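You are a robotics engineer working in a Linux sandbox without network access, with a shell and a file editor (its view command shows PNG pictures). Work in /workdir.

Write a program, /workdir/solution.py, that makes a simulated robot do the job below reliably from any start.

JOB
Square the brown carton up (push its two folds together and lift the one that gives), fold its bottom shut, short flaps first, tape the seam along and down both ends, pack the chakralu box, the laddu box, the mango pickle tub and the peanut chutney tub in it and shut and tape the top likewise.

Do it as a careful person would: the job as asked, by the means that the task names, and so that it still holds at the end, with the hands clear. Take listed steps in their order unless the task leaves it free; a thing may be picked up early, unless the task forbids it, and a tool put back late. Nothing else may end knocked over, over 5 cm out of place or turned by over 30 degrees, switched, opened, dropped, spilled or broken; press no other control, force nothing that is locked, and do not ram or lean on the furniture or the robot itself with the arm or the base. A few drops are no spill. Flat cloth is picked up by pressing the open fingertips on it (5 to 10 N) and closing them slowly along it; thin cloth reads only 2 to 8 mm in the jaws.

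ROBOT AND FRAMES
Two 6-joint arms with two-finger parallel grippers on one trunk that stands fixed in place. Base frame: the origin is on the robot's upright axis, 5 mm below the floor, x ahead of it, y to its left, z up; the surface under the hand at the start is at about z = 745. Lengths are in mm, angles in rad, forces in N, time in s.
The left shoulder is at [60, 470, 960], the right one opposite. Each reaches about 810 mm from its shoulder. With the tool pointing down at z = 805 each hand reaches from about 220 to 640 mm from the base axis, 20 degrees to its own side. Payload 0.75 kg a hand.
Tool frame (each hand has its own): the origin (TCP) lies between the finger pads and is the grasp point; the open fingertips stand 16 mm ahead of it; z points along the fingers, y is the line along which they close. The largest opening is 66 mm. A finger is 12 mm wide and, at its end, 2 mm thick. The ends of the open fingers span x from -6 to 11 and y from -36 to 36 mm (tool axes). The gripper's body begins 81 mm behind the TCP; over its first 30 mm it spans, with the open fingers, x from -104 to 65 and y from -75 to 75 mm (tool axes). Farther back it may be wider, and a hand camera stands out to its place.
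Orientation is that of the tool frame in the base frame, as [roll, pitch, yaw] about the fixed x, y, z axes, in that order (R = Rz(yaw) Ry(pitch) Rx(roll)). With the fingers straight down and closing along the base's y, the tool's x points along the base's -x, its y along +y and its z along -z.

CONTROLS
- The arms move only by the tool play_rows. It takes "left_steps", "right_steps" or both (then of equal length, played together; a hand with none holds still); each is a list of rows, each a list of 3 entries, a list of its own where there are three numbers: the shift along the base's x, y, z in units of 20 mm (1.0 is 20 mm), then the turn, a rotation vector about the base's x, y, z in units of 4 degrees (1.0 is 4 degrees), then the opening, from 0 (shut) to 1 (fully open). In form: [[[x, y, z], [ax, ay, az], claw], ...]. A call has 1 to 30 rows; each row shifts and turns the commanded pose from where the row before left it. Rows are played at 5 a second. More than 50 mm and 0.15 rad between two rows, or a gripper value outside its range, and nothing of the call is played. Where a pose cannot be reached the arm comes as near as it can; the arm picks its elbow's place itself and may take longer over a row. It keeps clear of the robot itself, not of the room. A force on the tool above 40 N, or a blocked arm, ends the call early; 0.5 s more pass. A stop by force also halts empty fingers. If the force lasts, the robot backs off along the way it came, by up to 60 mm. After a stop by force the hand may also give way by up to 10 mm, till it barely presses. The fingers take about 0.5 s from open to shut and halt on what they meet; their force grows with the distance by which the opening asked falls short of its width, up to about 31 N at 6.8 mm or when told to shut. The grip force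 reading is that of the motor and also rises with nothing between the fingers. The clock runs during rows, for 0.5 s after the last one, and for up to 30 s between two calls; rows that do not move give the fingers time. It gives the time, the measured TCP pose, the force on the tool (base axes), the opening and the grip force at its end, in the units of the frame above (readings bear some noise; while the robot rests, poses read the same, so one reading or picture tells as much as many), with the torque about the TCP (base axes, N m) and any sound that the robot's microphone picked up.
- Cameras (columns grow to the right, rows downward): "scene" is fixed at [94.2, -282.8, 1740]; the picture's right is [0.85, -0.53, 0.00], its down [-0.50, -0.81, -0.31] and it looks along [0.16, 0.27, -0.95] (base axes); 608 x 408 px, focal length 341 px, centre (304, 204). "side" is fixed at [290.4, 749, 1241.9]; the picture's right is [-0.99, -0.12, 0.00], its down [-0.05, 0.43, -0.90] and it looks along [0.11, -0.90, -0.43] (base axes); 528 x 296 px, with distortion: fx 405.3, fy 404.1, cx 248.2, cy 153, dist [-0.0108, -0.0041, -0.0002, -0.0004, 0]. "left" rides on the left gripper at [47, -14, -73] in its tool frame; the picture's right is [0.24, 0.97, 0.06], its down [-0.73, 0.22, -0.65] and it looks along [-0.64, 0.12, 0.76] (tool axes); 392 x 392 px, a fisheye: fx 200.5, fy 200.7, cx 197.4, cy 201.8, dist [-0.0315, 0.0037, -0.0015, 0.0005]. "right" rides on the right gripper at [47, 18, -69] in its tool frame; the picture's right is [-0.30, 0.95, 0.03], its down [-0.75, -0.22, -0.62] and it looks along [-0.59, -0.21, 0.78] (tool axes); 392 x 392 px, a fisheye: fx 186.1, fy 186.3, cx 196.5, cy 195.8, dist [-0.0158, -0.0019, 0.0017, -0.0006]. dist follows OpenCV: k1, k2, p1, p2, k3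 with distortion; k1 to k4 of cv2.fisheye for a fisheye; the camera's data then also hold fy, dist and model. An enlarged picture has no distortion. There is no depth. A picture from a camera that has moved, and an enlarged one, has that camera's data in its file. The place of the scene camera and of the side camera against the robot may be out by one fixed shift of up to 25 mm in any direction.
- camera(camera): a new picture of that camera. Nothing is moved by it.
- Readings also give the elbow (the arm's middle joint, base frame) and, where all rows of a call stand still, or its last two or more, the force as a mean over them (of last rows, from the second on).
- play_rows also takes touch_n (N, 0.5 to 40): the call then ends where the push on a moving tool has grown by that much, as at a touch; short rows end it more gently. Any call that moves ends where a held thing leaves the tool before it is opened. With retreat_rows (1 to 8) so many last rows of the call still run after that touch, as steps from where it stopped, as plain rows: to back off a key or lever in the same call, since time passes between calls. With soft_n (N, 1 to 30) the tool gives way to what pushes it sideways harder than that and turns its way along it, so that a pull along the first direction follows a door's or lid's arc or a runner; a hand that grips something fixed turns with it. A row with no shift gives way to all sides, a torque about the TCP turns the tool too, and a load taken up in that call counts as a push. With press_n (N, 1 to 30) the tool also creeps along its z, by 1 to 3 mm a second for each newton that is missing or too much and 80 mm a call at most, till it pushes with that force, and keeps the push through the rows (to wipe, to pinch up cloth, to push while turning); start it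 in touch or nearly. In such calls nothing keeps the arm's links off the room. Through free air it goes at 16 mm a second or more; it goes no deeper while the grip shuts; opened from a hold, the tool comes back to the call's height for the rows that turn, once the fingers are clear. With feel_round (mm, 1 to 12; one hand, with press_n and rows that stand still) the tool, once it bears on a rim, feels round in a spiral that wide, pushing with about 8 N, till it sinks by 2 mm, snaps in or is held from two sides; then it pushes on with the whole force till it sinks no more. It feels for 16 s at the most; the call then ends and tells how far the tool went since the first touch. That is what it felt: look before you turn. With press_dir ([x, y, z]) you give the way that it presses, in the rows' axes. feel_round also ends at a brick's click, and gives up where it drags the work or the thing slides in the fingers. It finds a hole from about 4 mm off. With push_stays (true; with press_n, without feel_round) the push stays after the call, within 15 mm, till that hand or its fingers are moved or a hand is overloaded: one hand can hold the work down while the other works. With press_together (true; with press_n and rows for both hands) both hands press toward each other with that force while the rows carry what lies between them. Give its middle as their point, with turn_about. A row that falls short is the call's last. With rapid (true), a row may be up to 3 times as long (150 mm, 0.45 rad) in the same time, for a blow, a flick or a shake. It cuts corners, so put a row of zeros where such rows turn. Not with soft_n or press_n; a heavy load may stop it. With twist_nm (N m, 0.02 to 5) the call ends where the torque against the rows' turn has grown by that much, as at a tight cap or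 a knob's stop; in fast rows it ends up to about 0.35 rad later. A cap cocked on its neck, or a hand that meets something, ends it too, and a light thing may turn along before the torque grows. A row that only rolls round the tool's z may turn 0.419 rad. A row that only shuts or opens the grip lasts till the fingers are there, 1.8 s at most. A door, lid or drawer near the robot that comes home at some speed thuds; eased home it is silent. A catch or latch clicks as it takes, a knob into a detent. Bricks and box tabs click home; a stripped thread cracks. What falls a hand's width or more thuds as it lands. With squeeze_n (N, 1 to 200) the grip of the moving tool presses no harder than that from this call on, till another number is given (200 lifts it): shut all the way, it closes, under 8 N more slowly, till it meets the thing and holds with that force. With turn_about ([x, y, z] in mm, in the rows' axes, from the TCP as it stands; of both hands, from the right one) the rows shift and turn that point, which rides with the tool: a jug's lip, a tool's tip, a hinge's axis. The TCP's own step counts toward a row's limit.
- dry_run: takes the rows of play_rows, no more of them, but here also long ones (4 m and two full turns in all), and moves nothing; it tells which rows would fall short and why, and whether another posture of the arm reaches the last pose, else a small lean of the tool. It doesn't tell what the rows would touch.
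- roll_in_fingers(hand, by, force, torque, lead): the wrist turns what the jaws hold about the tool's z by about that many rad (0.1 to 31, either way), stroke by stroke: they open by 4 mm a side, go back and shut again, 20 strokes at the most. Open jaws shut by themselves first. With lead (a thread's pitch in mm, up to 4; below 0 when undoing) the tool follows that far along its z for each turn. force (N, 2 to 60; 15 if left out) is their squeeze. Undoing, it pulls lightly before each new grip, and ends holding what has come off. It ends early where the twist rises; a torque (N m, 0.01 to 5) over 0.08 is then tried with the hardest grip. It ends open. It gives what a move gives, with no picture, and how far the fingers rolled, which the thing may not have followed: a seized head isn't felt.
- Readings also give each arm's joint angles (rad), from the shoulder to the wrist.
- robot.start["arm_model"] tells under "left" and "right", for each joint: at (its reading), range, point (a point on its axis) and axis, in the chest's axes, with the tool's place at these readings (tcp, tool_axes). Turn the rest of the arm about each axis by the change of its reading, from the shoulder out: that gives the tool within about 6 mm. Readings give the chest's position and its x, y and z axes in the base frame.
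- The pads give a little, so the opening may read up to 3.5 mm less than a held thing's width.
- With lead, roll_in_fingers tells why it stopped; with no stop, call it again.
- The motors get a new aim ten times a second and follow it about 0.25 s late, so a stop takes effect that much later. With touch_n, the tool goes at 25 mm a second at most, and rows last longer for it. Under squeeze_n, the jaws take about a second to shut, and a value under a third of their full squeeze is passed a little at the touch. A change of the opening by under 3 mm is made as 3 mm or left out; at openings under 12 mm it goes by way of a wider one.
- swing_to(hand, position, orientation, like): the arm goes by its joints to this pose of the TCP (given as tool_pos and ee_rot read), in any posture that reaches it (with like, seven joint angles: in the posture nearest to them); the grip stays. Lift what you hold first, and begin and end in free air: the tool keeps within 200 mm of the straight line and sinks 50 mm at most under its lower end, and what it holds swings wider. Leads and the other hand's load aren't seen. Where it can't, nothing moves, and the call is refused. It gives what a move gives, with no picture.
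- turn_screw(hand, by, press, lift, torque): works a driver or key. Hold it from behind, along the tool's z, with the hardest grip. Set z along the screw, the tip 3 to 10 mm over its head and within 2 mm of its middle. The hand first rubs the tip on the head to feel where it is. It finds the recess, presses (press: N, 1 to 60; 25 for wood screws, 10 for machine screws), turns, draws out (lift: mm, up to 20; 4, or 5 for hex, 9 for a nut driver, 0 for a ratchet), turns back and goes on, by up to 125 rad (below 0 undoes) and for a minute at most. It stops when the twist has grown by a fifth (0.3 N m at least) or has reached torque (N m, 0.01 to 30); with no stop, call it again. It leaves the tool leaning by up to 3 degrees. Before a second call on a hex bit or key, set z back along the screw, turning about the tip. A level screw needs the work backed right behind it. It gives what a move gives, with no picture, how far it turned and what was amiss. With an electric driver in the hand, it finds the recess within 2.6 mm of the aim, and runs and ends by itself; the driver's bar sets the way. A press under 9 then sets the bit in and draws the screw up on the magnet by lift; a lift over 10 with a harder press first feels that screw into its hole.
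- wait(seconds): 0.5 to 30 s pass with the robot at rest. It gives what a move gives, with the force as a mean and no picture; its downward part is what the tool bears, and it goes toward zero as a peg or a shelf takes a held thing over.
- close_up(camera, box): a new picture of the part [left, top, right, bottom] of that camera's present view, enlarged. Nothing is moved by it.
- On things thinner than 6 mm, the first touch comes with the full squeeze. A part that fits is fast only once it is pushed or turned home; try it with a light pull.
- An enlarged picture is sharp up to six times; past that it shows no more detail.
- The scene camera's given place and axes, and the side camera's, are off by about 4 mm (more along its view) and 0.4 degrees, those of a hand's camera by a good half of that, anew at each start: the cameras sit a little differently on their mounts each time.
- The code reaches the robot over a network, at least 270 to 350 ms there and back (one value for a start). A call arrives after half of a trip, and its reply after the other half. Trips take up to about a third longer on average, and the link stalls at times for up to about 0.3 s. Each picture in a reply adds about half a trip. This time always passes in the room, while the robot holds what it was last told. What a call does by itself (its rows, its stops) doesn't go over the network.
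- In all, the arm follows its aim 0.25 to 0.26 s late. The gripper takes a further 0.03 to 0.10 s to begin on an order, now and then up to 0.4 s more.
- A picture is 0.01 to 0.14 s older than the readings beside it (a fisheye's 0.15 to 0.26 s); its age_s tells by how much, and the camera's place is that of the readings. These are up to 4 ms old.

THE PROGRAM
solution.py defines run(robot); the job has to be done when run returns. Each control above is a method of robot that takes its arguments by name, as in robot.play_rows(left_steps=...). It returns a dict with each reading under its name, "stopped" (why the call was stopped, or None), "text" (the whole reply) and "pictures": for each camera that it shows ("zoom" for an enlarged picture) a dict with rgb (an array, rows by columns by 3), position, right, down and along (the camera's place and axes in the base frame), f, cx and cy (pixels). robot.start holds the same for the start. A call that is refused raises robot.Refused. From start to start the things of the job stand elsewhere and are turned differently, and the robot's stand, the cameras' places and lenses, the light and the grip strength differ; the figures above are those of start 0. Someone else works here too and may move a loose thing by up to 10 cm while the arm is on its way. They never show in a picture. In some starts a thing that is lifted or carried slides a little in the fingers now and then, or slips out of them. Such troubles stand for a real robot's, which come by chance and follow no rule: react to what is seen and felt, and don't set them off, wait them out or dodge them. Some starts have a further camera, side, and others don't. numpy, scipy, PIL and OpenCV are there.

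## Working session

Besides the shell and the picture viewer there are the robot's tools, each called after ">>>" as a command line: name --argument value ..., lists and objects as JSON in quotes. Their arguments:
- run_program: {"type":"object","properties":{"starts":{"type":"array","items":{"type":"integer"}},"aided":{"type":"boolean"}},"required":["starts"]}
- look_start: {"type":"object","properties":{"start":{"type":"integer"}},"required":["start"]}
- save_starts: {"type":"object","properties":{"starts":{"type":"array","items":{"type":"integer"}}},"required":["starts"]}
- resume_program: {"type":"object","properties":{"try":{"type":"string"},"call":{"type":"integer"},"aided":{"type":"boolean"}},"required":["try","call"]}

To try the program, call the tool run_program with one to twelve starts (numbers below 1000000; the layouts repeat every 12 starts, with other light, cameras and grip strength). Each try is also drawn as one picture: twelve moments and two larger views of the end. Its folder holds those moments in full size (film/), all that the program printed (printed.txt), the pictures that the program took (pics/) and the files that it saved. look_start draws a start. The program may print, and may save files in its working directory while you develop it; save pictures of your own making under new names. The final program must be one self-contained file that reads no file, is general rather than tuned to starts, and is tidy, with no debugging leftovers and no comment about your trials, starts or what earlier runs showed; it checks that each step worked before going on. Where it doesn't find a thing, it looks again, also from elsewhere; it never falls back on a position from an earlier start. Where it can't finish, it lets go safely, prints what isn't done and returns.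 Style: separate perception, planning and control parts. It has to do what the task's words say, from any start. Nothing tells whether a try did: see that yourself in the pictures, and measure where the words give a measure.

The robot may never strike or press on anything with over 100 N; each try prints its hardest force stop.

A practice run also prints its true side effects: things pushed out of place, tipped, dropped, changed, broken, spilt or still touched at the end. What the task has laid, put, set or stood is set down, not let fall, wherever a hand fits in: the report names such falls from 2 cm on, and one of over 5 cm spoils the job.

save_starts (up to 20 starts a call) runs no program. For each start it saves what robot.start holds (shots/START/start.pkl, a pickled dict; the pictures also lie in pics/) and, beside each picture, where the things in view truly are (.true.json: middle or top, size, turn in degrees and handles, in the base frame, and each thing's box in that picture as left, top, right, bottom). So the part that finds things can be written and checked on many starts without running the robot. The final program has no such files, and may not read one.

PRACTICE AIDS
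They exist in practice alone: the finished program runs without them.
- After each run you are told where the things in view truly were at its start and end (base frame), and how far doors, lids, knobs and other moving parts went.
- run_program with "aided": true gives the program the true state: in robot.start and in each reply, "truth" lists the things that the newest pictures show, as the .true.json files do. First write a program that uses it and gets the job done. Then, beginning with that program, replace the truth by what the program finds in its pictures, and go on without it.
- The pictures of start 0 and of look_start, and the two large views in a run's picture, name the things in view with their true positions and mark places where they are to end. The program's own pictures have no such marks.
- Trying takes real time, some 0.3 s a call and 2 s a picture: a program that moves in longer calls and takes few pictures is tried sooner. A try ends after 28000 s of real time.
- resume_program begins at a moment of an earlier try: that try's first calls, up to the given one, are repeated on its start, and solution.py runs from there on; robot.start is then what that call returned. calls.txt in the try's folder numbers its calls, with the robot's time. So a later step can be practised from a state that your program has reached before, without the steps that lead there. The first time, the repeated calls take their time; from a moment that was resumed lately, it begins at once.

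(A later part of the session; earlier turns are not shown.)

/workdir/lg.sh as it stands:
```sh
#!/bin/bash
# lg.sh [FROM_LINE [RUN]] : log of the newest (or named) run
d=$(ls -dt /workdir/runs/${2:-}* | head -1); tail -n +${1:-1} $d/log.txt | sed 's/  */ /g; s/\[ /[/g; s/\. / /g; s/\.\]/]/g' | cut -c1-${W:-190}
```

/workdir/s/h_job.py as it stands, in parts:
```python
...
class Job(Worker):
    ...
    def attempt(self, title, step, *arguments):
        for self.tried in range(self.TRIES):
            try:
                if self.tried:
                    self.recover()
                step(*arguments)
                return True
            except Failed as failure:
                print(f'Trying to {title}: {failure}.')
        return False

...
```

>>> run_program --starts '[36,37,38,39,40,41,42,43,44,45,46,47]' --aided true

```text
start 36: the program ran to its end; ended at 1952 s after 712 calls; force stops 0; side effects: none; picture: runs/088_start36/film.png
truly, at the start (base frame, mm): brown carton middle [362.0, -12.0, 747.0], turned -93.0 degrees; chakralu box middle [543.0, 200.0, 763.0], turned 178.0 degrees; brown carton inside top [317.0, -10.0, 824.0], turned -93.0 degrees; laddu box middle [318.0, 220.0, 762.0], turned -150.0 degrees; mango pickle tub middle [238.0, -368.0, 765.0], turned -81.0 degrees; peanut chutney tub middle [361.0, -332.0, 765.0], turned -88.0 degrees; brown carton left bottom flap middle [279.0, 27.0, 753.0], turned to 0.0 degrees (shut 90.0, open 0.0); brown carton front bottom flap middle [273.0, -8.0, 747.0], turned to 0.0 degrees (shut 90.0, open 0.0); brown carton left wall middle [363.0, 23.0, 753.0], turned to 2.0 degrees (shut 90.0, open 0.0); brown carton back wall middle [355.0, -162.0, 756.0], turned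 to 178.0 degrees (shut 90.0, open 0.0); brown carton back bottom flap middle [266.0, -157.0, 756.0], turned to 0.0 degrees (shut 90.0, open 0.0); brown carton left top flap middle [448.0, 19.0, 753.0], turned to 0.0 degrees (shut 90.0, open 0.0); brown carton back top flap middle [443.0, -166.0, 756.0], turned to 0.0 degrees (shut 90.0, open 0.0); brown carton front top flap middle [451.0, -16.0, 747.0], turned to 0.0 degrees (shut 90.0, open 0.0); red tape gun middle [429.0, -516.0, 774.0], turned -39.0 degrees
truly, at the end (base frame, mm): brown carton middle [481.0, -74.0, 797.0], turned -56.0 degrees; chakralu box middle [487.0, -158.0, 770.0], turned -146.0 degrees; brown carton inside top [417.0, -117.0, 753.0], turned -56.0 degrees; laddu box middle [412.0, -43.0, 769.0], turned -146.0 degrees; mango pickle tub middle [448.0, -94.0, 768.0], turned 161.0 degrees; peanut chutney tub middle [386.0, -138.0, 768.0], turned 97.0 degrees; red tape gun middle [434.0, -519.0, 774.0], turned -39.0 degrees
truly, parts that move: brown carton left bottom flap turns from 90 (shut) to 0 (open) degrees: 0 at the start, 0 to 126.6 on the way, 89.7 at the end; brown carton front bottom flap turns from 90 (shut) to 0 (open) degrees: 0 at the start, -0.9 to 90.3 on the way, 90 at the end; brown carton left wall turns from 90 (shut) to 0 (open) degrees: 2 at the start, 2 to 135 on the way, 90 at the end; brown carton back wall turns from 90 (shut) to 0 (open) degrees: 178 at the start, 45 to 178 on the way, 90 at the end; brown carton back bottom flap turns from 90 (shut) to 0 (open) degrees: 0 at the start, 0 to 90.6 on the way, 90 at the end; brown carton left top flap turns from 90 (shut) to 0 (open) degrees: 0 at the start, 0 to 123.8 on the way, 90 at the end; brown carton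 back top flap turns from 90 (shut) to 0 (open) degrees: 0 at the start, -0.8 to 90.3 on the way, 90.2 at the end; brown carton front top flap turns from 90 (shut) to 0 (open) degrees: 0 at the start, -1.1 to 90.6 on the way, 90.3 at the end
The carton is packed and taped.

start 37: the program ran to its end; ended at 2898 s after 1006 calls; force stops 1, the hardest at 42 N; side effects: none; picture: runs/088_start37/film.png
truly, at the start (base frame, mm): brown carton middle [414.0, 66.0, 738.0], turned -104.0 degrees; chakralu box middle [590.0, 280.0, 756.0], turned -1.0 degrees; brown carton inside top [370.0, 77.0, 815.0], turned -104.0 degrees; laddu box middle [387.0, 285.0, 755.0], turned 2.0 degrees; mango pickle tub middle [445.0, -371.0, 756.0], turned -57.0 degrees; peanut chutney tub middle [375.0, -293.0, 756.0], turned -87.0 degrees; brown carton left bottom flap middle [339.0, 120.0, 744.0], turned to 0.0 degrees (shut 90.0, open 0.0); brown carton front bottom flap middle [327.0, 87.0, 738.0], turned to 0.0 degrees (shut 90.0, open 0.0); brown carton left wall middle [422.0, 101.0, 744.0], turned to 2.0 degrees (shut 90.0, open 0.0); brown carton back bottom flap middle [292.0, -58.0, 747.0], turned to 0.0 degrees (shut 90.0, open 0.0); brown carton left top flap middle [505.0, 81.0, 744.0], turned to 0.0 degrees (shut 90.0, open 0.0); brown carton back wall middle [378.0, -79.0, 747.0], turned to 178.0 degrees (shut 90.0, open 0.0); brown carton front top flap middle [500.0, 45.0, 738.0], turned to 0.0 degrees (shut 90.0, open 0.0); brown carton back top flap middle [465.0, -100.0, 747.0], turned to 0.0 degrees (shut 90.0, open 0.0)
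truly, at the end (base frame, mm): brown carton middle [481.0, -73.0, 788.0], turned -58.0 degrees; chakralu box middle [479.0, -159.0, 763.0], turned 32.0 degrees; brown carton inside top [416.0, -114.0, 744.0], turned -58.0 degrees; laddu box middle [405.0, -36.0, 762.0], turned 32.0 degrees; mango pickle tub middle [448.0, -88.0, 759.0], turned -57.0 degrees; peanut chutney tub middle [381.0, -127.0, 759.0], turned 63.0 degrees
truly, parts that move: brown carton left bottom flap turns from 90 (shut) to 0 (open) degrees: 0 at the start, 0 to 121.9 on the way, 89.7 at the end; brown carton front bottom flap turns from 90 (shut) to 0 (open) degrees: 0 at the start, -0.1 to 90.4 on the way, 90 at the end; brown carton left wall turns from 90 (shut) to 0 (open) degrees: 2 at the start, 2 to 135 on the way, 89.9 at the end; brown carton back bottom flap turns from 90 (shut) to 0 (open) degrees: 0 at the start, 0 to 90.5 on the way, 90 at the end; brown carton left top flap turns from 90 (shut) to 0 (open) degrees: 0 at the start, -1.5 to 123.6 on the way, 90 at the end; brown carton back wall turns from 90 (shut) to 0 (open) degrees: 178 at the start, 45 to 178 on the way, 90.1 at the end; brown carton front top flap turns from 90 (shut) to 0 (open) degrees: 0 at the start, -0.6 to 90.6 on the way, 90.3 at the end; brown carton back top flap turns from 90 (shut) to 0 (open) degrees: 0 at the start, -0.2 to 90.3 on the way, 90.2 at the end
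The carton is packed and taped.

start 38: the program ran to its end; ended at 2044 s after 770 calls; force stops 0; side effects: none; picture: runs/088_start38/film.png
truly, at the start (base frame, mm): chakralu box middle [386.0, 256.0, 759.0], turned -31.0 degrees; brown carton inside top [393.0, 54.0, 819.0], turned -82.0 degrees; laddu box middle [482.0, 213.0, 758.0], turned 0.0 degrees; mango pickle tub middle [313.0, -324.0, 760.0], turned -91.0 degrees; peanut chutney tub middle [239.0, -401.0, 760.0], turned -112.0 degrees; brown carton left bottom flap middle [348.0, 83.0, 749.0], turned to 0.0 degrees (shut 90.0, open 0.0); brown carton front bottom flap middle [349.0, 48.0, 743.0], turned to 0.0 degrees (shut 90.0, open 0.0); brown carton left wall middle [432.0, 95.0, 749.0], turned to 2.0 degrees (shut 90.0, open 0.0); brown carton back bottom flap middle [371.0, -101.0, 752.0], turned to 0.0 degrees (shut 90.0, open 0.0); brown carton left top flap middle [516.0, 108.0, 749.0], turned to 0.0 degrees (shut 90.0, open 0.0); brown carton right bottom flap middle [380.0, -135.0, 745.0], turned to -0.0 degrees (shut 90.0, open 0.0); brown carton front top flap middle [525.0, 73.0, 743.0], turned to 0.0 degrees (shut 90.0, open 0.0); brown carton back wall middle [459.0, -88.0, 752.0], turned to 178.0 degrees (shut 90.0, open 0.0); brown carton right wall middle [464.0, -123.0, 745.0], turned to 2.0 degrees (shut 90.0, open 0.0); brown carton back top flap middle [547.0, -75.0, 752.0], turned to 0.0 degrees (shut 90.0, open 0.0); brown carton right top flap middle [548.0, -110.0, 745.0], turned to -0.0 degrees (shut 90.0, open 0.0)
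truly, at the end (base frame, mm): brown carton middle [485.0, -71.0, 793.0], turned -56.0 degrees; chakralu box middle [489.0, -157.0, 766.0], turned 31.0 degrees; brown carton inside top [421.0, -113.0, 749.0], turned -56.0 degrees; laddu box middle [414.0, -40.0, 765.0], turned -146.0 degrees; mango pickle tub middle [450.0, -92.0, 764.0], turned -121.0 degrees; peanut chutney tub middle [387.0, -129.0, 764.0], turned -51.0 degrees; red tape gun middle [417.0, -452.0, 770.0], turned 75.0 degrees
truly, parts that move: brown carton left bottom flap turns from 90 (shut) to 0 (open) degrees: 0 at the start, 0 to 127.2 on the way, 89.7 at the end; brown carton front bottom flap turns from 90 (shut) to 0 (open) degrees: 0 at the start, -0.5 to 90.3 on the way, 90 at the end; brown carton left wall turns from 90 (shut) to 0 (open) degrees: 2 at the start, 2 to 135 on the way, 89.9 at the end; brown carton back bottom flap turns from 90 (shut) to 0 (open) degrees: 0 at the start, 0 to 90.7 on the way, 90 at the end; brown carton left top flap turns from 90 (shut) to 0 (open) degrees: 0 at the start, -1.4 to 124.3 on the way, 90 at the end; brown carton right bottom flap turns from 90 (shut) to 0 (open) degrees: -0 at the start, -0 to 129.6 on the way, 89.7 at the end; brown carton front top flap turns from 90 (shut) to 0 (open) degrees: 0 at the start, -1.4 to 90.6 on the way, 90.3 at the end; brown carton back wall turns from 90 (shut) to 0 (open) degrees: 178 at the start, 45 to 178 on the way, 90.1 at the end
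The carton is packed and taped.

start 39: the program ran to its end; ended at 1855 s after 658 calls; force stops 0; side effects: none; picture: runs/088_start39/film.png
truly, at the start (base frame, mm): brown carton middle [403.0, -88.0, 738.0], turned -111.0 degrees; chakralu box middle [324.0, 263.0, 754.0], turned -19.0 degrees; brown carton inside top [361.0, -72.0, 815.0], turned -111.0 degrees; laddu box middle [302.0, -395.0, 753.0], turned -170.0 degrees; mango pickle tub middle [228.0, -347.0, 755.0], turned -100.0 degrees; peanut chutney tub middle [530.0, 184.0, 755.0], turned -77.0 degrees; brown carton back wall middle [349.0, -228.0, 747.0], turned to 178.0 degrees (shut 90.0, open 0.0); brown carton back top flap middle [432.0, -260.0, 747.0], turned to 0.0 degrees (shut 90.0, open 0.0); brown carton back bottom flap middle [266.0, -196.0, 747.0], turned to 0.0 degrees (shut 90.0, open 0.0); brown carton right bottom flap middle [257.0, -230.0, 741.0], turned to -0.0 degrees (shut 90.0, open 0.0); brown carton left wall middle [415.0, -55.0, 744.0], turned to 2.0 degrees (shut 90.0, open 0.0); brown carton front top flap middle [486.0, -120.0, 738.0], turned to 0.0 degrees (shut 90.0, open 0.0); brown carton front bottom flap middle [320.0, -56.0, 738.0], turned to 0.0 degrees (shut 90.0, open 0.0); brown carton left top flap middle [495.0, -86.0, 744.0], turned to 0.0 degrees (shut 90.0, open 0.0); brown carton left bottom flap middle [336.0, -25.0, 744.0], turned to 0.0 degrees (shut 90.0, open 0.0); red tape gun middle [537.0, -444.0, 765.0], turned 44.0 degrees
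truly, at the end (base frame, mm): brown carton middle [354.0, -152.0, 863.0], turned -57.0 degrees; chakralu box middle [324.0, 263.0, 754.0], turned -19.0 degrees; brown carton inside top [419.0, -111.0, 907.0], turned -57.0 degrees; laddu box middle [354.0, -421.0, 753.0], turned -169.0 degrees; mango pickle tub middle [228.0, -347.0, 755.0], turned -100.0 degrees; peanut chutney tub middle [530.0, 184.0, 755.0], turned -77.0 degrees
truly, parts that move: brown carton back wall turns from 90 (shut) to 0 (open) degrees: 178 at the start, 45 to 178 on the way, 90 at the end; brown carton back top flap turns from 90 (shut) to 0 (open) degrees: 0 at the start, -0.9 to 4.8 on the way, 0.7 at the end; brown carton back bottom flap turns from 90 (shut) to 0 (open) degrees: 0 at the start, 0 to 90.6 on the way, 90.3 at the end; brown carton right bottom flap turns from 90 (shut) to 0 (open) degrees: -0 at the start, -0 to 132.2 on the way, 90 at the end; brown carton left wall turns from 90 (shut) to 0 (open) degrees: 2 at the start, 2 to 135 on the way, 90 at the end; brown carton front top flap turns from 90 (shut) to 0 (open) degrees: 0 at the start, -1.1 to 1 on the way, 0.9 at the end; brown carton front bottom flap turns from 90 (shut) to 0 (open) degrees: 0 at the start, -0.6 to 90.3 on the way, 90.2 at the end; brown carton left top flap turns from 90 (shut) to 0 (open) degrees: 0 at the start, 0 to 0 on the way, 0 at the end
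Not done: tape the bottom; turn the carton ov

start 40: the program ran to its end; ended at 2256 s after 817 calls; force stops 0; side effects: none; picture: runs/088_start40/film.png
truly, at the start (base frame, mm): brown carton middle [389.0, 53.0, 740.0], turned -73.0 degrees; chakralu box middle [255.0, 243.0, 757.0], turned 15.0 degrees; brown carton inside top [346.0, 40.0, 817.0], turned -73.0 degrees; laddu box middle [404.0, 298.0, 756.0], turned -2.0 degrees; mango pickle tub middle [225.0, -286.0, 758.0], turned -56.0 degrees; peanut chutney tub middle [243.0, -365.0, 758.0], turned -86.0 degrees; brown carton left wall middle [379.0, 87.0, 747.0], turned to 2.0 degrees (shut 90.0, open 0.0); brown carton left bottom flap middle [297.0, 62.0, 747.0], turned to 0.0 degrees (shut 90.0, open 0.0); brown carton back bottom flap middle [348.0, -116.0, 749.0], turned to 0.0 degrees (shut 90.0, open 0.0); brown carton left top flap middle [460.0, 112.0, 747.0], turned to 0.0 degrees (shut 90.0, open 0.0); brown carton front bottom flap middle [304.0, 27.0, 740.0], turned to 0.0 degrees (shut 90.0, open 0.0); brown carton front top flap middle [474.0, 79.0, 740.0], turned to 0.0 degrees (shut 90.0, open 0.0); brown carton back wall middle [433.0, -90.0, 749.0], turned to 178.0 degrees (shut 90.0, open 0.0); brown carton back top flap middle [518.0, -64.0, 749.0], turned to 0.0 degrees (shut 90.0, open 0.0)
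truly, at the end (base frame, mm): brown carton middle [361.0, -153.0, 865.0], turned -58.0 degrees; chakralu box middle [346.0, 400.0, 757.0], turned 15.0 degrees; brown carton inside top [426.0, -112.0, 909.0], turned -58.0 degrees; laddu box middle [404.0, 298.0, 756.0], turned -2.0 degrees; mango pickle tub middle [225.0, -286.0, 758.0], turned -56.0 degrees; peanut chutney tub middle [243.0, -365.0, 758.0], turned -86.0 degrees
truly, parts that move: brown carton left wall turns from 90 (shut) to 0 (open) degrees: 2 at the start, 2 to 135 on the way, 89.9 at the end; brown carton left bottom flap turns from 90 (shut) to 0 (open) degrees: 0 at the start, 0 to 125.6 on the way, 87.1 at the end; brown carton back bottom flap turns from 90 (shut) to 0 (open) degrees: 0 at the start, 0 to 90.5 on the way, 52.1 at the end; brown carton left top flap turns from 90 (shut) to 0 (open) degrees: 0 at the start, 0 to 0 on the way, 0 at the end; brown carton front bottom flap turns from 90 (shut) to 0 (open) degrees: 0 at the start, -0.6 to 90.3 on the way, 52.2 at the end; brown carton front top flap turns from 90 (shut) to 0 (open) degrees: 0 at the start, -1.2 to 1.3 on the way, -0.1 at the end; brown carton back wall turns from 90 (shut) to 0 (open) degrees: 178 at the start, 45 to 178 on the way, 90.1 at the end; brown carton back top flap turns from 90 (shut) to 0 (open) degrees: 0 at the start, -0.3 to 5.3 on the way, 1 at the end
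Not done: tape the bottom; turn the carton ov

start 41: the program ran to its end; ended at 543 s after 256 calls; force stops 0; side effects: none; picture: runs/088_start41/film.png
truly, at the start (base frame, mm): brown carton middle [466.0, 83.0, 740.0], turned -80.0 degrees; chakralu box middle [428.0, 282.0, 758.0], turned -16.0 degrees; brown carton inside top [422.0, 76.0, 817.0], turned -80.0 degrees; laddu box middle [561.0, 305.0, 757.0], turned 19.0 degrees; mango pickle tub middle [372.0, -268.0, 757.0], turned -38.0 degrees; peanut chutney tub middle [465.0, -295.0, 757.0], turned -96.0 degrees; brown carton back bottom flap middle [404.0, -79.0, 749.0], turned to 0.0 degrees (shut 90.0, open 0.0); brown carton back wall middle [491.0, -65.0, 749.0], turned to 178.0 degrees (shut 90.0, open 0.0); brown carton left bottom flap middle [377.0, 104.0, 746.0], turned to 0.0 degrees (shut 90.0, open 0.0); brown carton left wall middle [461.0, 118.0, 746.0], turned to 2.0 degrees (shut 90.0, open 0.0); brown carton front bottom flap middle [379.0, 68.0, 740.0], turned to 0.0 degrees (shut 90.0, open 0.0); brown carton back top flap middle [579.0, -50.0, 749.0], turned to 0.0 degrees (shut 90.0, open 0.0); brown carton left top flap middle [544.0, 132.0, 746.0], turned to 0.0 degrees (shut 90.0, open 0.0); brown carton front top flap middle [554.0, 98.0, 740.0], turned to 0.0 degrees (shut 90.0, open 0.0); red tape gun middle [713.0, -306.0, 767.0], turned 56.0 degrees; carton leaflet middle [787.0, 36.0, 871.0], turned -79.0 degrees
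truly, at the end (base frame, mm): brown carton middle [411.0, -453.0, 755.0], turned -62.0 degrees; chakralu box middle [431.0, 372.0, 758.0], turned -16.0 degrees; brown carton inside top [368.0, -464.0, 832.0], turned -62.0 degrees; laddu box middle [561.0, 305.0, 757.0], turned 19.0 degrees; mango pickle tub middle [342.0, -295.0, 757.0], turned -86.0 degrees; peanut chutney tub middle [356.0, -606.0, 757.0], turned 8.0 degrees; brown carton back bottom flap middle [320.0, -466.0, 908.0], turned to -0.8 degrees (shut 90.0, open 0.0); brown carton right bottom flap middle [383.0, -577.0, 847.0], turned to -1.0 degrees (shut 90.0, open 0.0); brown carton left bottom flap middle [277.0, -381.0, 817.0], turned to -0.1 degrees (shut 90.0, open 0.0); brown carton back wall middle [398.0, -424.0, 906.0], turned to 86.0 degrees (shut 90.0, open 0.0); brown carton front bottom flap middle [333.0, -493.0, 765.0], turned to 13.2 degrees (shut 90.0, open 0.0); brown carton right wall middle [457.0, -536.0, 846.0], turned to 94.0 degrees (shut 90.0, open 0.0); brown carton left wall middle [352.0, -341.0, 815.0], turned to 94.0 degrees (shut 90.0, open 0.0); brown carton back top flap middle [476.0, -382.0, 905.0], turned to 0.1 degrees (shut 90.0, open 0.0); brown carton right top flap middle [532.0, -496.0, 845.0], turned to -0.0 degrees (shut 90.0, open 0.0); brown carton left top flap middle [427.0, -301.0, 814.0], turned to -0.0 degrees (shut 90.0, open 0.0)
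truly, parts that move: brown carton back bottom flap turns from 90 (shut) to 0 (open) degrees: 0 at the start, -0.8 to 0 on the way, -0.8 at the end; brown carton back wall turns from 90 (shut) to 0 (open) degrees: 178 at the start, 45 to 178 on the way, 86 at the end; brown carton left bottom flap turns from 90 (shut) to 0 (open) degrees: 0 at the start, -0.1 to 0 on the way, -0.1 at the end; brown carton left wall turns from 90 (shut) to 0 (open) degrees: 2 at the start, 2 to 135 on the way, 94 at the end; brown carton front bottom flap turns from 90 (shut) to 0 (open) degrees: 0 at the start, 0 to 26.6 on the way, 13.2 at the end; brown carton back top flap turns from 90 (shut) to 0 (open) degrees: 0 at the start, 0 to 0.1 on the way, 0.1 at the end; brown carton left top flap turns from 90 (shut) to 0 (open) degrees: 0 at the start, 0 to 0 on the way, -0 at the end; brown carton front top flap turns from 90 (shut) to 0 (open) degrees: 0 at the start, 0 to 0.5 on the way, 0.5 at the end
Not done: fold the bottom's short flaps; fold

start 42: the program ran to its end; ended at 1888 s after 674 calls; force stops 0; side effects: none; picture: runs/088_start42/film.png
truly, at the start (base frame, mm): brown carton middle [452.0, 68.0, 746.0], turned -113.0 degrees; chakralu box middle [492.0, 277.0, 765.0], turned -174.0 degrees; brown carton inside top [411.0, 85.0, 823.0], turned -113.0 degrees; laddu box middle [307.0, 266.0, 763.0], turned -167.0 degrees; mango pickle tub middle [349.0, -254.0, 764.0], turned -78.0 degrees; peanut chutney tub middle [306.0, -375.0, 764.0], turned -58.0 degrees; brown carton back wall middle [394.0, -70.0, 755.0], turned to 178.0 degrees (shut 90.0, open 0.0); brown carton left bottom flap middle [388.0, 133.0, 752.0], turned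 to 0.0 degrees (shut 90.0, open 0.0); brown carton back bottom flap middle [312.0, -35.0, 755.0], turned to 0.0 degrees (shut 90.0, open 0.0); brown carton front bottom flap middle [371.0, 103.0, 746.0], turned to 0.0 degrees (shut 90.0, open 0.0); brown carton back top flap middle [476.0, -105.0, 755.0], turned to 0.0 degrees (shut 90.0, open 0.0); brown carton left wall middle [466.0, 100.0, 752.0], turned to 2.0 degrees (shut 90.0, open 0.0); brown carton left top flap middle [544.0, 67.0, 752.0], turned to 0.0 degrees (shut 90.0, open 0.0); brown carton front top flap middle [534.0, 34.0, 746.0], turned to 0.0 degrees (shut 90.0, open 0.0); red tape gun middle [550.0, -309.0, 773.0], turned 48.0 degrees
truly, at the end (base frame, mm): brown carton middle [358.0, -150.0, 871.0], turned -58.0 degrees; chakralu box middle [495.0, 337.0, 765.0], turned -173.0 degrees; brown carton inside top [423.0, -109.0, 915.0], turned -58.0 degrees; laddu box middle [307.0, 266.0, 763.0], turned -167.0 degrees; mango pickle tub middle [355.0, -463.0, 764.0], turned -77.0 degrees; peanut chutney tub middle [306.0, -375.0, 764.0], turned -58.0 degrees
truly, parts that move: brown carton back wall turns from 90 (shut) to 0 (open) degrees: 178 at the start, 45 to 178 on the way, 90.1 at the end; brown carton left bottom flap turns from 90 (shut) to 0 (open) degrees: 0 at the start, 0 to 126.8 on the way, 90 at the end; brown carton back bottom flap turns from 90 (shut) to 0 (open) degrees: 0 at the start, 0 to 90.5 on the way, 90.3 at the end; brown carton front bottom flap turns from 90 (shut) to 0 (open) degrees: 0 at the start, -0.6 to 90.3 on the way, 90.2 at the end; brown carton back top flap turns from 90 (shut) to 0 (open) degrees: 0 at the start, -1.4 to 4.7 on the way, 0.6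 at the end; brown carton left wall turns from 90 (shut) to 0 (open) degrees: 2 at the start, 2 to 135 on the way, 89.9 at the end; brown carton left top flap turns from 90 (shut) to 0 (open) degrees: 0 at the start, 0 to 0 on the way, 0 at the end; brown carton front top flap turns from 90 (shut) to 0 (open) degrees: 0 at the start, -0.6 to 1.4 on the way, 0.9 at the end
Not done: tape the bottom; turn the carton ov

start 43: the program ran to its end; ended at 1517 s after 544 calls; force stops 0; side effects: none; picture: runs/088_start43/film.png
truly, at the start (base frame, mm): chakralu box middle [352.0, 273.0, 757.0], turned 14.0 degrees; brown carton inside top [295.0, 76.0, 817.0], turned -84.0 degrees; laddu box middle [308.0, -375.0, 756.0], turned 166.0 degrees; mango pickle tub middle [483.0, 275.0, 758.0], turned -62.0 degrees; peanut chutney tub middle [468.0, -323.0, 758.0], turned -86.0 degrees; brown carton back wall middle [354.0, -69.0, 749.0], turned to 178.0 degrees (shut 90.0, open 0.0); brown carton right wall middle [358.0, -104.0, 743.0], turned to 2.0 degrees (shut 90.0, open 0.0); brown carton back bottom flap middle [266.0, -78.0, 749.0], turned to 0.0 degrees (shut 90.0, open 0.0); brown carton right bottom flap middle [273.0, -112.0, 743.0], turned to -0.0 degrees (shut 90.0, open 0.0); brown carton back top flap middle [443.0, -60.0, 749.0], turned to 0.0 degrees (shut 90.0, open 0.0); brown carton right top flap middle [442.0, -95.0, 743.0], turned to -0.0 degrees (shut 90.0, open 0.0); brown carton left bottom flap middle [251.0, 107.0, 747.0], turned to 0.0 degrees (shut 90.0, open 0.0); brown carton left wall middle [336.0, 115.0, 747.0], turned to 2.0 degrees (shut 90.0, open 0.0); brown carton front bottom flap middle [251.0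, 71.0, 740.0], turned to 0.0 degrees (shut 90.0, open 0.0); brown carton front top flap middle [428.0, 89.0, 740.0], turned to 0.0 degrees (shut 90.0, open 0.0); brown carton left top flap middle [420.0, 124.0, 747.0], turned to 0.0 degrees (shut 90.0, open 0.0)
truly, at the end (base frame, mm): brown carton middle [358.0, -152.0, 865.0], turned -57.0 degrees; chakralu box middle [399.0, 352.0, 757.0], turned 14.0 degrees; brown carton inside top [423.0, -111.0, 909.0], turned -57.0 degrees; laddu box middle [308.0, -375.0, 756.0], turned 166.0 degrees; mango pickle tub middle [483.0, 275.0, 758.0], turned -62.0 degrees; peanut chutney tub middle [468.0, -323.0, 758.0], turned -86.0 degrees
truly, parts that move: brown carton back wall turns from 90 (shut) to 0 (open) degrees: 178 at the start, 45 to 178 on the way, 90.1 at the end; brown carton right wall turns from 90 (shut) to 0 (open) degrees: 2 at the start, 2 to 135 on the way, 89.9 at the end; brown carton back bottom flap turns from 90 (shut) to 0 (open) degrees: 0 at the start, 0 to 90.7 on the way, 90.3 at the end; brown carton right bottom flap turns from 90 (shut) to 0 (open) degrees: -0 at the start, -0 to 129.7 on the way, 90 at the end; brown carton back top flap turns from 90 (shut) to 0 (open) degrees: 0 at the start, -1.2 to 5.4 on the way, 0.7 at the end; brown carton right top flap turns from 90 (shut) to 0 (open) degrees: -0 at the start, -0 to -0 on the way, -0 at the end; brown carton left bottom flap turns from 90 (shut) to 0 (open) degrees: 0 at the start, 0 to 128.3 on the way, 90 at the end; brown carton left wall turns from 90 (shut) to 0 (open) degrees: 2 at the start, 2 to 135 on the way, 89.9 at the end
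Not done: tape the bottom; turn the carton ov

start 44: the program ran to its end; ended at 581 s after 273 calls; force stops 0; side effects: none; picture: runs/088_start44/film.png
truly, at the start (base frame, mm): chakralu box middle [411.0, 295.0, 750.0], turned -8.0 degrees; brown carton inside top [355.0, 38.0, 809.0], turned -87.0 degrees; laddu box middle [504.0, 370.0, 749.0], turned -25.0 degrees; mango pickle tub middle [329.0, -281.0, 750.0], turned -72.0 degrees; peanut chutney tub middle [447.0, -258.0, 750.0], turned -67.0 degrees; brown carton back bottom flap middle [317.0, -114.0, 742.0], turned to 0.0 degrees (shut 90.0, open 0.0); brown carton right bottom flap middle [323.0, -149.0, 735.0], turned to -0.0 degrees (shut 90.0, open 0.0); brown carton left bottom flap middle [313.0, 71.0, 739.0], turned to 0.0 degrees (shut 90.0, open 0.0); brown carton back wall middle [406.0, -110.0, 742.0], turned to 178.0 degrees (shut 90.0, open 0.0); brown carton left wall middle [397.0, 75.0, 739.0], turned to 2.0 degrees (shut 90.0, open 0.0); brown carton right wall middle [408.0, -145.0, 735.0], turned to 2.0 degrees (shut 90.0, open 0.0); brown carton front bottom flap middle [310.0, 36.0, 733.0], turned to 0.0 degrees (shut 90.0, open 0.0); brown carton left top flap middle [482.0, 79.0, 739.0], turned to 0.0 degrees (shut 90.0, open 0.0); brown carton back top flap middle [495.0, -105.0, 742.0], turned to 0.0 degrees (shut 90.0, open 0.0); brown carton right top flap middle [493.0, -141.0, 735.0], turned to -0.0 degrees (shut 90.0, open 0.0); brown carton front top flap middle [488.0, 44.0, 733.0], turned to 0.0 degrees (shut 90.0, open 0.0)
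truly, at the end (base frame, mm): brown carton middle [392.0, -476.0, 760.0], turned -149.0 degrees; chakralu box middle [411.0, 295.0, 750.0], turned -8.0 degrees; brown carton inside top [379.0, -454.0, 845.0], turned -149.0 degrees; laddu box middle [504.0, 370.0, 749.0], turned -25.0 degrees; mango pickle tub middle [315.0, -300.0, 750.0], turned -51.0 degrees; peanut chutney tub middle [373.0, -406.0, 750.0], turned -66.0 degrees; brown carton right bottom flap middle [244.0, -489.0, 851.0], turned to 1.1 degrees (shut 90.0, open 0.0); brown carton back bottom flap middle [326.0, -455.0, 923.0], turned to 0.0 degrees (shut 90.0, open 0.0); brown carton right wall middle [285.0, -560.0, 830.0], turned to 72.1 degrees (shut 90.0, open 0.0); brown carton back wall middle [370.0, -529.0, 902.0], turned to 107.9 degrees (shut 90.0, open 0.0); brown carton right top flap middle [328.0, -631.0, 810.0], turned to 0.6 degrees (shut 90.0, open 0.0); brown carton back top flap middle [415.0, -603.0, 881.0], turned to 0.1 degrees (shut 90.0, open 0.0); brown carton front bottom flap middle [348.0, -402.0, 781.0], turned to 0.4 degrees (shut 90.0, open 0.0); brown carton left bottom flap middle [435.0, -375.0, 852.0], turned to 0.0 degrees (shut 90.0, open 0.0); brown carton left wall middle [477.0, -445.0, 832.0], turned to 72.1 degrees (shut 90.0, open 0.0); brown carton front top flap middle [437.0, -550.0, 740.0], turned to 2.3 degrees (shut 90.0, open 0.0)
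truly, parts that move: brown carton back bottom flap turns from 90 (shut) to 0 (open) degrees: 0 at the start, 0 to 0 on the way, 0 at the end; brown carton right bottom flap turns from 90 (shut) to 0 (open) degrees: -0 at the start, -0 to 3.4 on the way, 1.1 at the end; brown carton left bottom flap turns from 90 (shut) to 0 (open) degrees: 0 at the start, 0 to 0 on the way, 0 at the end; brown carton back wall turns from 90 (shut) to 0 (open) degrees: 178 at the start, 45 to 178 on the way, 107.9 at the end; brown carton left wall turns from 90 (shut) to 0 (open) degrees: 2 at the start, 2 to 135 on the way, 72.1 at the end; brown carton right wall turns from 90 (shut) to 0 (open) degrees: 2 at the start, 2 to 135 on the way, 72.1 at the end; brown carton front bottom flap turns from 90 (shut) to 0 (open) degrees: 0 at the start, 0 to 1.6 on the way, 0.4 at the end; brown carton left top flap turns from 90 (shut) to 0 (open) degrees: 0 at the start, 0 to 0 on the way, 0 at the end
Not done: square the carton up; fold the bott

start 45: the program ran to its end; ended at 2613 s after 1018 calls; force stops 0; side effects: none; picture: runs/088_start45/film.png
truly, at the start (base frame, mm): chakralu box middle [312.0, 256.0, 755.0], turned 34.0 degrees; brown carton inside top [293.0, 57.0, 813.0], turned -89.0 degrees; laddu box middle [430.0, 250.0, 754.0], turned 27.0 degrees; mango pickle tub middle [353.0, -395.0, 754.0], turned -113.0 degrees; peanut chutney tub middle [242.0, -296.0, 754.0], turned -69.0 degrees; brown carton back wall middle [341.0, -92.0, 746.0], turned to 178.0 degrees (shut 90.0, open 0.0); brown carton right wall middle [342.0, -127.0, 739.0], turned to 2.0 degrees (shut 90.0, open 0.0); brown carton back bottom flap middle [252.0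, -94.0, 746.0], turned to 0.0 degrees (shut 90.0, open 0.0); brown carton left wall middle [336.0, 93.0, 743.0], turned to 2.0 degrees (shut 90.0, open 0.0); brown carton back top flap middle [430.0, -90.0, 746.0], turned to 0.0 degrees (shut 90.0, open 0.0); brown carton right bottom flap middle [257.0, -129.0, 739.0], turned to -0.0 degrees (shut 90.0, open 0.0); brown carton right top flap middle [427.0, -125.0, 739.0], turned to -0.0 degrees (shut 90.0, open 0.0); brown carton left bottom flap middle [252.0, 91.0, 743.0], turned to 0.0 degrees (shut 90.0, open 0.0); brown carton left top flap middle [421.0, 95.0, 743.0], turned to 0.0 degrees (shut 90.0, open 0.0); brown carton front bottom flap middle [248.0, 56.0, 737.0], turned to 0.0 degrees (shut 90.0, open 0.0); brown carton front top flap middle [426.0, 60.0, 737.0], turned to 0.0 degrees (shut 90.0, open 0.0)
truly, at the end (base frame, mm): brown carton middle [349.0, -156.0, 861.0], turned -58.0 degrees; chakralu box middle [374.0, 359.0, 755.0], turned 33.0 degrees; brown carton inside top [414.0, -115.0, 906.0], turned -58.0 degrees; laddu box middle [430.0, 250.0, 754.0], turned 27.0 degrees; mango pickle tub middle [353.0, -395.0, 754.0], turned -113.0 degrees; peanut chutney tub middle [242.0, -296.0, 754.0], turned -69.0 degrees
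truly, parts that move: brown carton back wall turns from 90 (shut) to 0 (open) degrees: 178 at the start, 45 to 178 on the way, 89.9 at the end; brown carton right wall turns from 90 (shut) to 0 (open) degrees: 2 at the start, 2 to 135 on the way, 90.1 at the end; brown carton back bottom flap turns from 90 (shut) to 0 (open) degrees: 0 at the start, 0 to 90.4 on the way, 90.3 at the end; brown carton left wall turns from 90 (shut) to 0 (open) degrees: 2 at the start, 2 to 135 on the way, 90.1 at the end; brown carton back top flap turns from 90 (shut) to 0 (open) degrees: 0 at the start, -0.9 to 4.6 on the way, 0.8 at the end; brown carton right bottom flap turns from 90 (shut) to 0 (open) degrees: -0 at the start, -0 to 132.4 on the way, 90 at the end; brown carton right top flap turns from 90 (shut) to 0 (open) degrees: -0 at the start, -0 to 1.1 on the way, 1.1 at the end; brown carton left bottom flap turns from 90 (shut) to 0 (open) degrees: 0 at the start, 0 to 121.5 on the way, 90 at the end
Not done: tape the bottom; turn the carton ov

start 46: the program ran to its end; ended at 2682 s after 963 calls; force stops 0; side effects: none; picture: runs/088_start46/film.png
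truly, at the start (base frame, mm): chakralu box middle [413.0, 253.0, 756.0], turned 13.0 degrees; brown carton inside top [387.0, -11.0, 816.0], turned -82.0 degrees; laddu box middle [531.0, 275.0, 755.0], turned 45.0 degrees; mango pickle tub middle [351.0, -387.0, 757.0], turned -74.0 degrees; peanut chutney tub middle [430.0, -307.0, 757.0], turned -84.0 degrees; brown carton left bottom flap middle [342.0, 18.0, 746.0], turned to 0.0 degrees (shut 90.0, open 0.0); brown carton left wall middle [426.0, 31.0, 746.0], turned to 2.0 degrees (shut 90.0, open 0.0); brown carton front bottom flap middle [343.0, -17.0, 739.0], turned to 0.0 degrees (shut 90.0, open 0.0); brown carton left top flap middle [510.0, 43.0, 746.0], turned to 0.0 degrees (shut 90.0, open 0.0); brown carton back bottom flap middle [365.0, -165.0, 748.0], turned to 0.0 degrees (shut 90.0, open 0.0); brown carton right bottom flap middle [374.0, -200.0, 742.0], turned to -0.0 degrees (shut 90.0, open 0.0); brown carton front top flap middle [519.0, 9.0, 739.0], turned to 0.0 degrees (shut 90.0, open 0.0); brown carton back wall middle [453.0, -152.0, 748.0], turned to 178.0 degrees (shut 90.0, open 0.0); brown carton back top flap middle [541.0, -139.0, 748.0], turned to 0.0 degrees (shut 90.0, open 0.0); brown carton right top flap middle [542.0, -175.0, 742.0], turned to -0.0 degrees (shut 90.0, open 0.0)
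truly, at the end (base frame, mm): brown carton middle [493.0, -71.0, 790.0], turned -58.0 degrees; chakralu box middle [495.0, -159.0, 763.0], turned -148.0 degrees; brown carton inside top [428.0, -112.0, 745.0], turned -58.0 degrees; laddu box middle [423.0, -40.0, 762.0], turned 33.0 degrees; mango pickle tub middle [462.0, -90.0, 760.0], turned -105.0 degrees; peanut chutney tub middle [395.0, -132.0, 760.0], turned 96.0 degrees
truly, parts that move: brown carton left bottom flap turns from 90 (shut) to 0 (open) degrees: 0 at the start, 0 to 128.8 on the way, 89.7 at the end; brown carton left wall turns from 90 (shut) to 0 (open) degrees: 2 at the start, 2 to 135 on the way, 89.8 at the end; brown carton front bottom flap turns from 90 (shut) to 0 (open) degrees: 0 at the start, -0.7 to 90.3 on the way, 90 at the end; brown carton left top flap turns from 90 (shut) to 0 (open) degrees: 0 at the start, -0.6 to 130.6 on the way, 90 at the end; brown carton back bottom flap turns from 90 (shut) to 0 (open) degrees: 0 at the start, 0 to 90.6 on the way, 90 at the end; brown carton right bottom flap turns from 90 (shut) to 0 (open) degrees: -0 at the start, -0 to 133.1 on the way, 89.7 at the end; brown carton front top flap turns from 90 (shut) to 0 (open) degrees: 0 at the start, -1.1 to 90.5 on the way, 90.3 at the end; brown carton back wall turns from 90 (shut) to 0 (open) degrees: 178 at the start, 45 to 178 on the way, 90.2 at the end
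The carton is packed and taped.

start 47: the program ran to its end; ended at 1576 s after 577 calls; force stops 0; side effects: none; picture: runs/088_start47/film.png
truly, at the start (base frame, mm): chakralu box middle [569.0, 262.0, 762.0], turned -157.0 degrees; brown carton inside top [402.0, 43.0, 820.0], turned -79.0 degrees; laddu box middle [435.0, 315.0, 760.0], turned -155.0 degrees; mango pickle tub middle [531.0, -264.0, 761.0], turned -56.0 degrees; peanut chutney tub middle [350.0, -313.0, 761.0], turned -83.0 degrees; brown carton left wall middle [440.0, 85.0, 750.0], turned to 2.0 degrees (shut 90.0, open 0.0); brown carton left bottom flap middle [356.0, 70.0, 750.0], turned to 0.0 degrees (shut 90.0, open 0.0); brown carton front bottom flap middle [359.0, 35.0, 744.0], turned to 0.0 degrees (shut 90.0, open 0.0); brown carton left top flap middle [523.0, 101.0, 750.0], turned to 0.0 degrees (shut 90.0, open 0.0); brown carton back bottom flap middle [386.0, -113.0, 753.0], turned to 0.0 degrees (shut 90.0, open 0.0); brown carton front top flap middle [533.0, 67.0, 744.0], turned to 0.0 degrees (shut 90.0, open 0.0); brown carton right bottom flap middle [396.0, -147.0, 746.0], turned to -0.0 degrees (shut 90.0, open 0.0); brown carton back wall middle [474.0, -96.0, 753.0], turned to 178.0 degrees (shut 90.0, open 0.0); brown carton right wall middle [480.0, -131.0, 746.0], turned to 2.0 degrees (shut 90.0, open 0.0); brown carton back top flap middle [561.0, -80.0, 753.0], turned to 0.0 degrees (shut 90.0, open 0.0); carton leaflet middle [776.0, 136.0, 874.0], turned -88.0 degrees
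truly, at the end (base frame, mm): brown carton middle [356.0, -154.0, 868.0], turned -58.0 degrees; chakralu box middle [569.0, 262.0, 762.0], turned -157.0 degrees; brown carton inside top [421.0, -113.0, 913.0], turned -58.0 degrees; laddu box middle [435.0, 315.0, 760.0], turned -155.0 degrees; mango pickle tub middle [612.0, -310.0, 761.0], turned -56.0 degrees; peanut chutney tub middle [350.0, -313.0, 761.0], turned -83.0 degrees; red tape gun middle [513.0, -463.0, 771.0], turned -19.0 degrees
truly, parts that move: brown carton left wall turns from 90 (shut) to 0 (open) degrees: 2 at the start, 2 to 135 on the way, 90.1 at the end; brown carton left bottom flap turns from 90 (shut) to 0 (open) degrees: 0 at the start, 0 to 134 on the way, 89 at the end; brown carton front bottom flap turns from 90 (shut) to 0 (open) degrees: 0 at the start, -0.8 to 90.5 on the way, 78.6 at the end; brown carton left top flap turns from 90 (shut) to 0 (open) degrees: 0 at the start, 0 to 0 on the way, 0 at the end; brown carton back bottom flap turns from 90 (shut) to 0 (open) degrees: 0 at the start, 0 to 90.6 on the way, 78.7 at the end; brown carton front top flap turns from 90 (shut) to 0 (open) degrees: 0 at the start, -0.8 to 3.4 on the way, 1.3 at the end; brown carton right bottom flap turns from 90 (shut) to 0 (open) degrees: -0 at the start, -0 to 130.2 on the way, 89 at the end; brown carton back wall turns from 90 (shut) to 0 (open) degrees: 178 at the start, 45 to 178 on the way, 89.9 at the end
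Not done: tape the bottom; turn the carton ov
```

```bash
cd /workdir; for s in 36 37 38 39 40 41 42 43 44 45 46 47; do echo "$s: "; ./lg.sh 0 088_start$s | grep -E "!!" | sed -e 's/Trying to //' | cut -c1-130; done
```

```text
36: 
#712 !! The carton is packed and taped.
37: 
#138 !! square the carton up: stopped in row 6 (left hand): the held thing left the tool; the commanded pose is now the measured o
#179 !! square the carton up: stopped in row 1 (right hand): the force on the tool passed its limit at 42 N (the readings are from
#421 !! tape the bottom: the tape does not run all the way.
#488 !! tape the bottom: the tape does not run all the way.
#557 !! tape the bottom: the tape does not run all the way.
#736 !! pack the laddu box: stopped in row 6 (left hand): the held thing left the tool; the commanded pose is now the measured one
#1006 !! The carton is packed and taped.
38: 
#483 !! pack the chakralu box: stopped in row 6 (left hand): the held thing left the tool; the commanded pose is now the measured 
#770 !! The carton is packed and taped.
39: 
#145 !! square the carton up: stopped in row 8 (right hand): the held thing left the tool; the commanded pose is now the measured 
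#387 !! tape the bottom: the tape does not run all the way.
#453 !! tape the bottom: the tape does not run all the way.
#519 !! tape the bottom: the tape does not run all the way.
#586 !! tape the bottom: the tape does not run all the way.
#654 !! tape the bottom: the tape does not run all the way.
#658 !! Not done: tape the bottom; turn the carton over; pack the chakralu box; pack the laddu box; pack the mango pickle tub; pac
40: 
#308 !! tape the bottom: stopped in row 10 (right hand): the held thing left the tool; the commanded pose is now the measured one.
#468 !! tape the bottom: the tape gun is nowhere to be seen.
#583 !! tape the bottom: the tape gun is nowhere to be seen.
#698 !! tape the bottom: the tape gun is nowhere to be seen.
#813 !! tape the bottom: the tape gun is nowhere to be seen.
#817 !! Not done: tape the bottom; turn the carton over; pack the chakralu box; pack the laddu box; pack the mango pickle tub; pac
41: 
#222 !! fold the bottom's short flaps: the right hand has no room or reach for clasping.
#237 !! fold the bottom's short flaps: the right hand has no room or reach for clasping.
#242 !! fold the bottom's short flaps: the right hand has no room or reach for clasping.
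#247 !! fold the bottom's short flaps: the right hand has no room or reach for clasping.
#252 !! fold the bottom's short flaps: the right hand has no room or reach for clasping.
#256 !! Not done: fold the bottom's short flaps; fold the bottom's far flap; fold the bottom's near flap; tape the bottom; turn th
42: 
#390 !! tape the bottom: the tape does not run all the way.
#460 !! tape the bottom: the tape does not run all the way.
#529 !! tape the bottom: the tape does not run all the way.
#599 !! tape the bottom: the tape does not run all the way.
#670 !! tape the bottom: the tape does not run all the way.
#674 !! Not done: tape the bottom; turn the carton over; pack the chakralu box; pack the laddu box; pack the mango pickle tub; pac
43: 
#330 !! tape the bottom: no tape was heard to come off the roll.
#407 !! tape the bottom: the tape does not run all the way.
#473 !! tape the bottom: the tape does not run all the way.
#501 !! tape the bottom: the tape gun was not seen in the fingers.
#535 !! tape the bottom: stopped in row 15 (right hand): the held thing left the tool; the commanded pose is now the measured one.
#544 !! Not done: tape the bottom; turn the carton over; pack the chakralu box; pack the laddu box; pack the mango pickle tub; pac
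44: 
#220 !! square the carton up: the carton has sprung back.
#254 !! square the carton up: the left hand has no room or reach for squaring.
#259 !! square the carton up: the left hand has no room or reach for squaring.
#264 !! square the carton up: the left hand has no room or reach for squaring.
#269 !! square the carton up: the left hand has no room or reach for squaring.
#273 !! Not done: square the carton up; fold the bottom's short flaps; fold the bottom's far flap; fold the bottom's near flap; ta
45: 
#381 !! tape the bottom: the tape does not run all the way.
#404 !! tape the bottom: stopped in row 20 (right hand): the held thing left the tool; the commanded pose is now the measured one.
#622 !! tape the bottom: the way could not be cleared.
#818 !! tape the bottom: the way could not be cleared.
#1014 !! tape the bottom: the way could not be cleared.
#1018 !! Not done: tape the bottom; turn the carton over; pack the chakralu box; pack the laddu box; pack the mango pickle tub; pa
46: 
#751 !! tape the top: the tape does not run all the way.
#844 !! tape the top: the tape does not run all the way.
#963 !! The carton is packed and taped.
47: 
#336 !! tape the bottom: the right hand has no room or reach for taping.
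#394 !! tape the bottom: the right hand has no room or reach for taping.
#462 !! tape the bottom: no tape was heard to come off the roll.
#509 !! tape the bottom: no tape was heard to come off the roll.
#560 !! tape the bottom: no tape was heard to come off the roll.
#577 !! Not done: tape the bottom; turn the carton over; pack the chakralu box; pack the laddu box; pack the mango pickle tub; pac
```

```bash
cd /workdir && cat > tp.sh <<'E'
#!/bin/bash
# tp.sh RUN : compact taping log
./lg.sh 0 $1 | grep -E "held gun|roller err|right end|first half|second half|left end|cut r|taped|heard|== tape" | grep -v "^#[0-9]* at" | sed -E 's/\| c.*//; s/play_rows heard: //; s/ w2[01]//; s/(right end|first half|second half|left end|cut) r \[[^]]*\]/\1/; s/roller \[/[/; s/\[\[.*//; s/^#[0-9]* (rip|snap|roller|taped|[a-z]* (end|half))/\1/; s/rip,? ?/r/g' | tr '\n' ';' | sed 's/#\([0-9]*\) held gun/\n#\1 /g'; echo
E
chmod +x tp.sh; for s in 39 42 37; do echo $s; ./tp.sh 088_start$s | head -5; done
```

```text
39
#290 == tape the bottom t 727.4 wall 530 cpu 24;
#348  [1.9 0.9 0.5 -0.5 -2.4 0.5] ;roller err [-0.7 -1.2 -0 ];rr;right end F12 w22 [126.6 -4.4 32.8] ;r;rrrr;first half F11 w22 [47.5 1.1 63.9] ;rrr;rrr;second half F11 w22 [-124.4 -7.3 49.2] ;left end F3 w23 [-127 -20.3 -5.5] ;snap;#363 cut F11 w23 [-162.5 -0.9 139.6] ;taped True;taped False;
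#414  [2 0.4 0.8 -0.5 -2.3 -0.1] ;roller err [0.2 -1 -0.5];rrr;right end F12 w22 [125.7 -3.8 37.6] ;rrrr;first half F9 w22 [44.9 0.1 64.1] ;rrr;rrr;second half F9 w22 [-125 -8.9 49.2] ;left end F6 w23 [-128.8 -23.1 -6.2] ;snap;#429 cut F11 w23 [-165.7 -3.1 138.8] ;taped True;taped False;
#480  [1.3 0.5 -0 -0.4 -1.6 -0.1] ;roller err [-1.5 1.4 0.3];rrr;right end F15 w22 [127.4 -13.8 35.8] ;rrr;first half F11 w22 [46.9 1 64 ] ;rrr;rrr;second half F10 w22 [-127.9 -8.2 50.6] ;left end F6 w22 [-127.9 -18 -7 ] ;snap;#495 cut F11 w22 [-168.5 -7.4 138.1] ;taped True;taped False;
#547  [2.2 0.4 -0.3 -0.6 -2.5 0.1] ;roller err [-0.4 -3.1 -0.1];rrr;right end F11 w22 [126.4 -16.7 37 ] ;rrrr;first half F10 w22 [47.2 -0.4 64 ] ;rrr;rrr;second half F11 w22 [-126.5 -9.5 48.5] ;left end F4 w22 [-126.7 -16.6 -6.1] ;snap;#562 cut F11 [-159.1 -0.7 138.4] ;taped True;taped False;
42
#311 == tape the bottom t 782.6 wall 550 cpu 24;
#350  [2.7 -0.3 0.5 -0.7 -3.3 -0.2] ;roller err [0.1 -2.8 -0.9];r;r;right end F9 w22 [124 -1.3 43.8] ;rrr;first half F8 w22 [41.4 1.7 62.3] ;rrr;rr;second half F13 w22 [-125.1 -7.2 50.8] ;r;left end F5 w22 [-128.9 -18.8 0 ] ;snap;#366 cut F11 w22 [-166.4 -13.1 140.6] ;taped True;taped False;
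#420  [3.3 0.3 2.4 -0.5 -1.6 0.1] ;roller err [-0.6 -3 -0.7];r;r;right end F13 w22 [124.1 0.7 46.2] ;rrr;first half F9 w22 [44.2 1.5 61.9] ;rrr;rr;second half F12 w22 [-125 -8 52] ;r;left end F5 w22 [-129.9 -19.6 -0.1] ;snap;#436 cut F10 w22 [-169.5 -13.7 140.8] ;taped True;taped False;
#490  [5.7 0.1 3.2 -0.9 -0.3 0.2] ;roller err [0.1 -1.7 0.6];rr;right end F14 w22 [124 0.7 44.8] ;r;rr;first half F10 w22 [43.2 0.1 62 ] ;rrr;rr;second half F11 w22 [-124.6 -10.4 50.9] ;r;left end F5 w23 [-129.4 -21.3 -1.2] ;snap;#505 cut F12 w22 [-166.7 -15 139.9] ;taped True;taped False;
#560  [3.1 0.8 6.2 -0.6 -0 0.4] ;roller err [-1.3 -3.1 0.8];rr;right end F15 w22 [123.9 -2 43.8] ;rrr;first half F11 w22 [45.9 -1.9 61.7] ;rrr;rrr;second half F12 w22 [-122.2 -11.5 53.5] ;r;left end F3 w22 [-130.9 -31.4 3.1] ;snap;#575 cut F11 w22 [-164.4 -20.9 143.8] ;taped True;taped False;
37
#322 == tape the bottom t 825.2 wall 567 cpu 24;
#382  [2.5 -0 -1.4 -0.5 -2.3 -0.4] ;roller err [-3.5 3.1 -0.4];rrr;right end F11 w22 [126.6 1 39.9] ;rrr;first half F9 w22 [45.5 6.9 62.9] ;rrr;rrr;second half F11 w22 [-123.9 -9.4 47.8] ;left end F6 w23 [-125.4 -16.7 -2.3] ;snap;#397 cut F11 w23 [-169.4 -14.3 139.7] ;taped True;taped False;
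#449  [3.7 0.3 -1.5 -0.4 -3.8 -0.3] ;roller err [-3.4 4.1 0.4];rr;right end F8 w22 [126.8 -7.1 39.9] ;rrrr;first half F10 w22 [46.6 1.4 62.7] ;rrr;rrr;second half F12 w22 [-124.9 -5.3 49.1] ;r;left end F5 w23 [-126.8 -14 -4.4] ;snap;#464 cut F11 w23 [-170.1 -12.2 140.1] ;taped True;taped False;
#518  [1.8 -0 -0.7 -0.4 -3.5 -0.4] ;roller err [-3.5 1.8 -0.2];rr;right end F11 w22 [127.4 -3.9 39.2] ;rrr;first half F10 w22 [46.9 -0 62.7] ;rrr;rrr;second half F11 w22 [-124.3 -4.1 50.1] ;r;left end F6 w23 [-125.3 -13.3 -7 ] ;snap;#533 cut F10 w23 [-172.3 -9.5 140.2] ;taped True;taped False;
#605  [4.8 -0.1 -0.7 -0.7 -9.1 -0.1] ;roller err [-3 -0.6 -0.9];rrr;right end F6 w23 [126.7 0 37.3] ;rr;first half F10 w22 [49.6 11.1 63.7] ;rrr;rrr;second half F13 w22 [-123.9 -5.8 47.9] ;r;left end F6 w23 [-124.7 -3.3 -6.5] ;snap;#620 cut F9 w23 [-170.4 0 137 ] ;taped True;taped True;taped True;#912 == tape the top t 2615.7 wall 2008 cpu 66;
```

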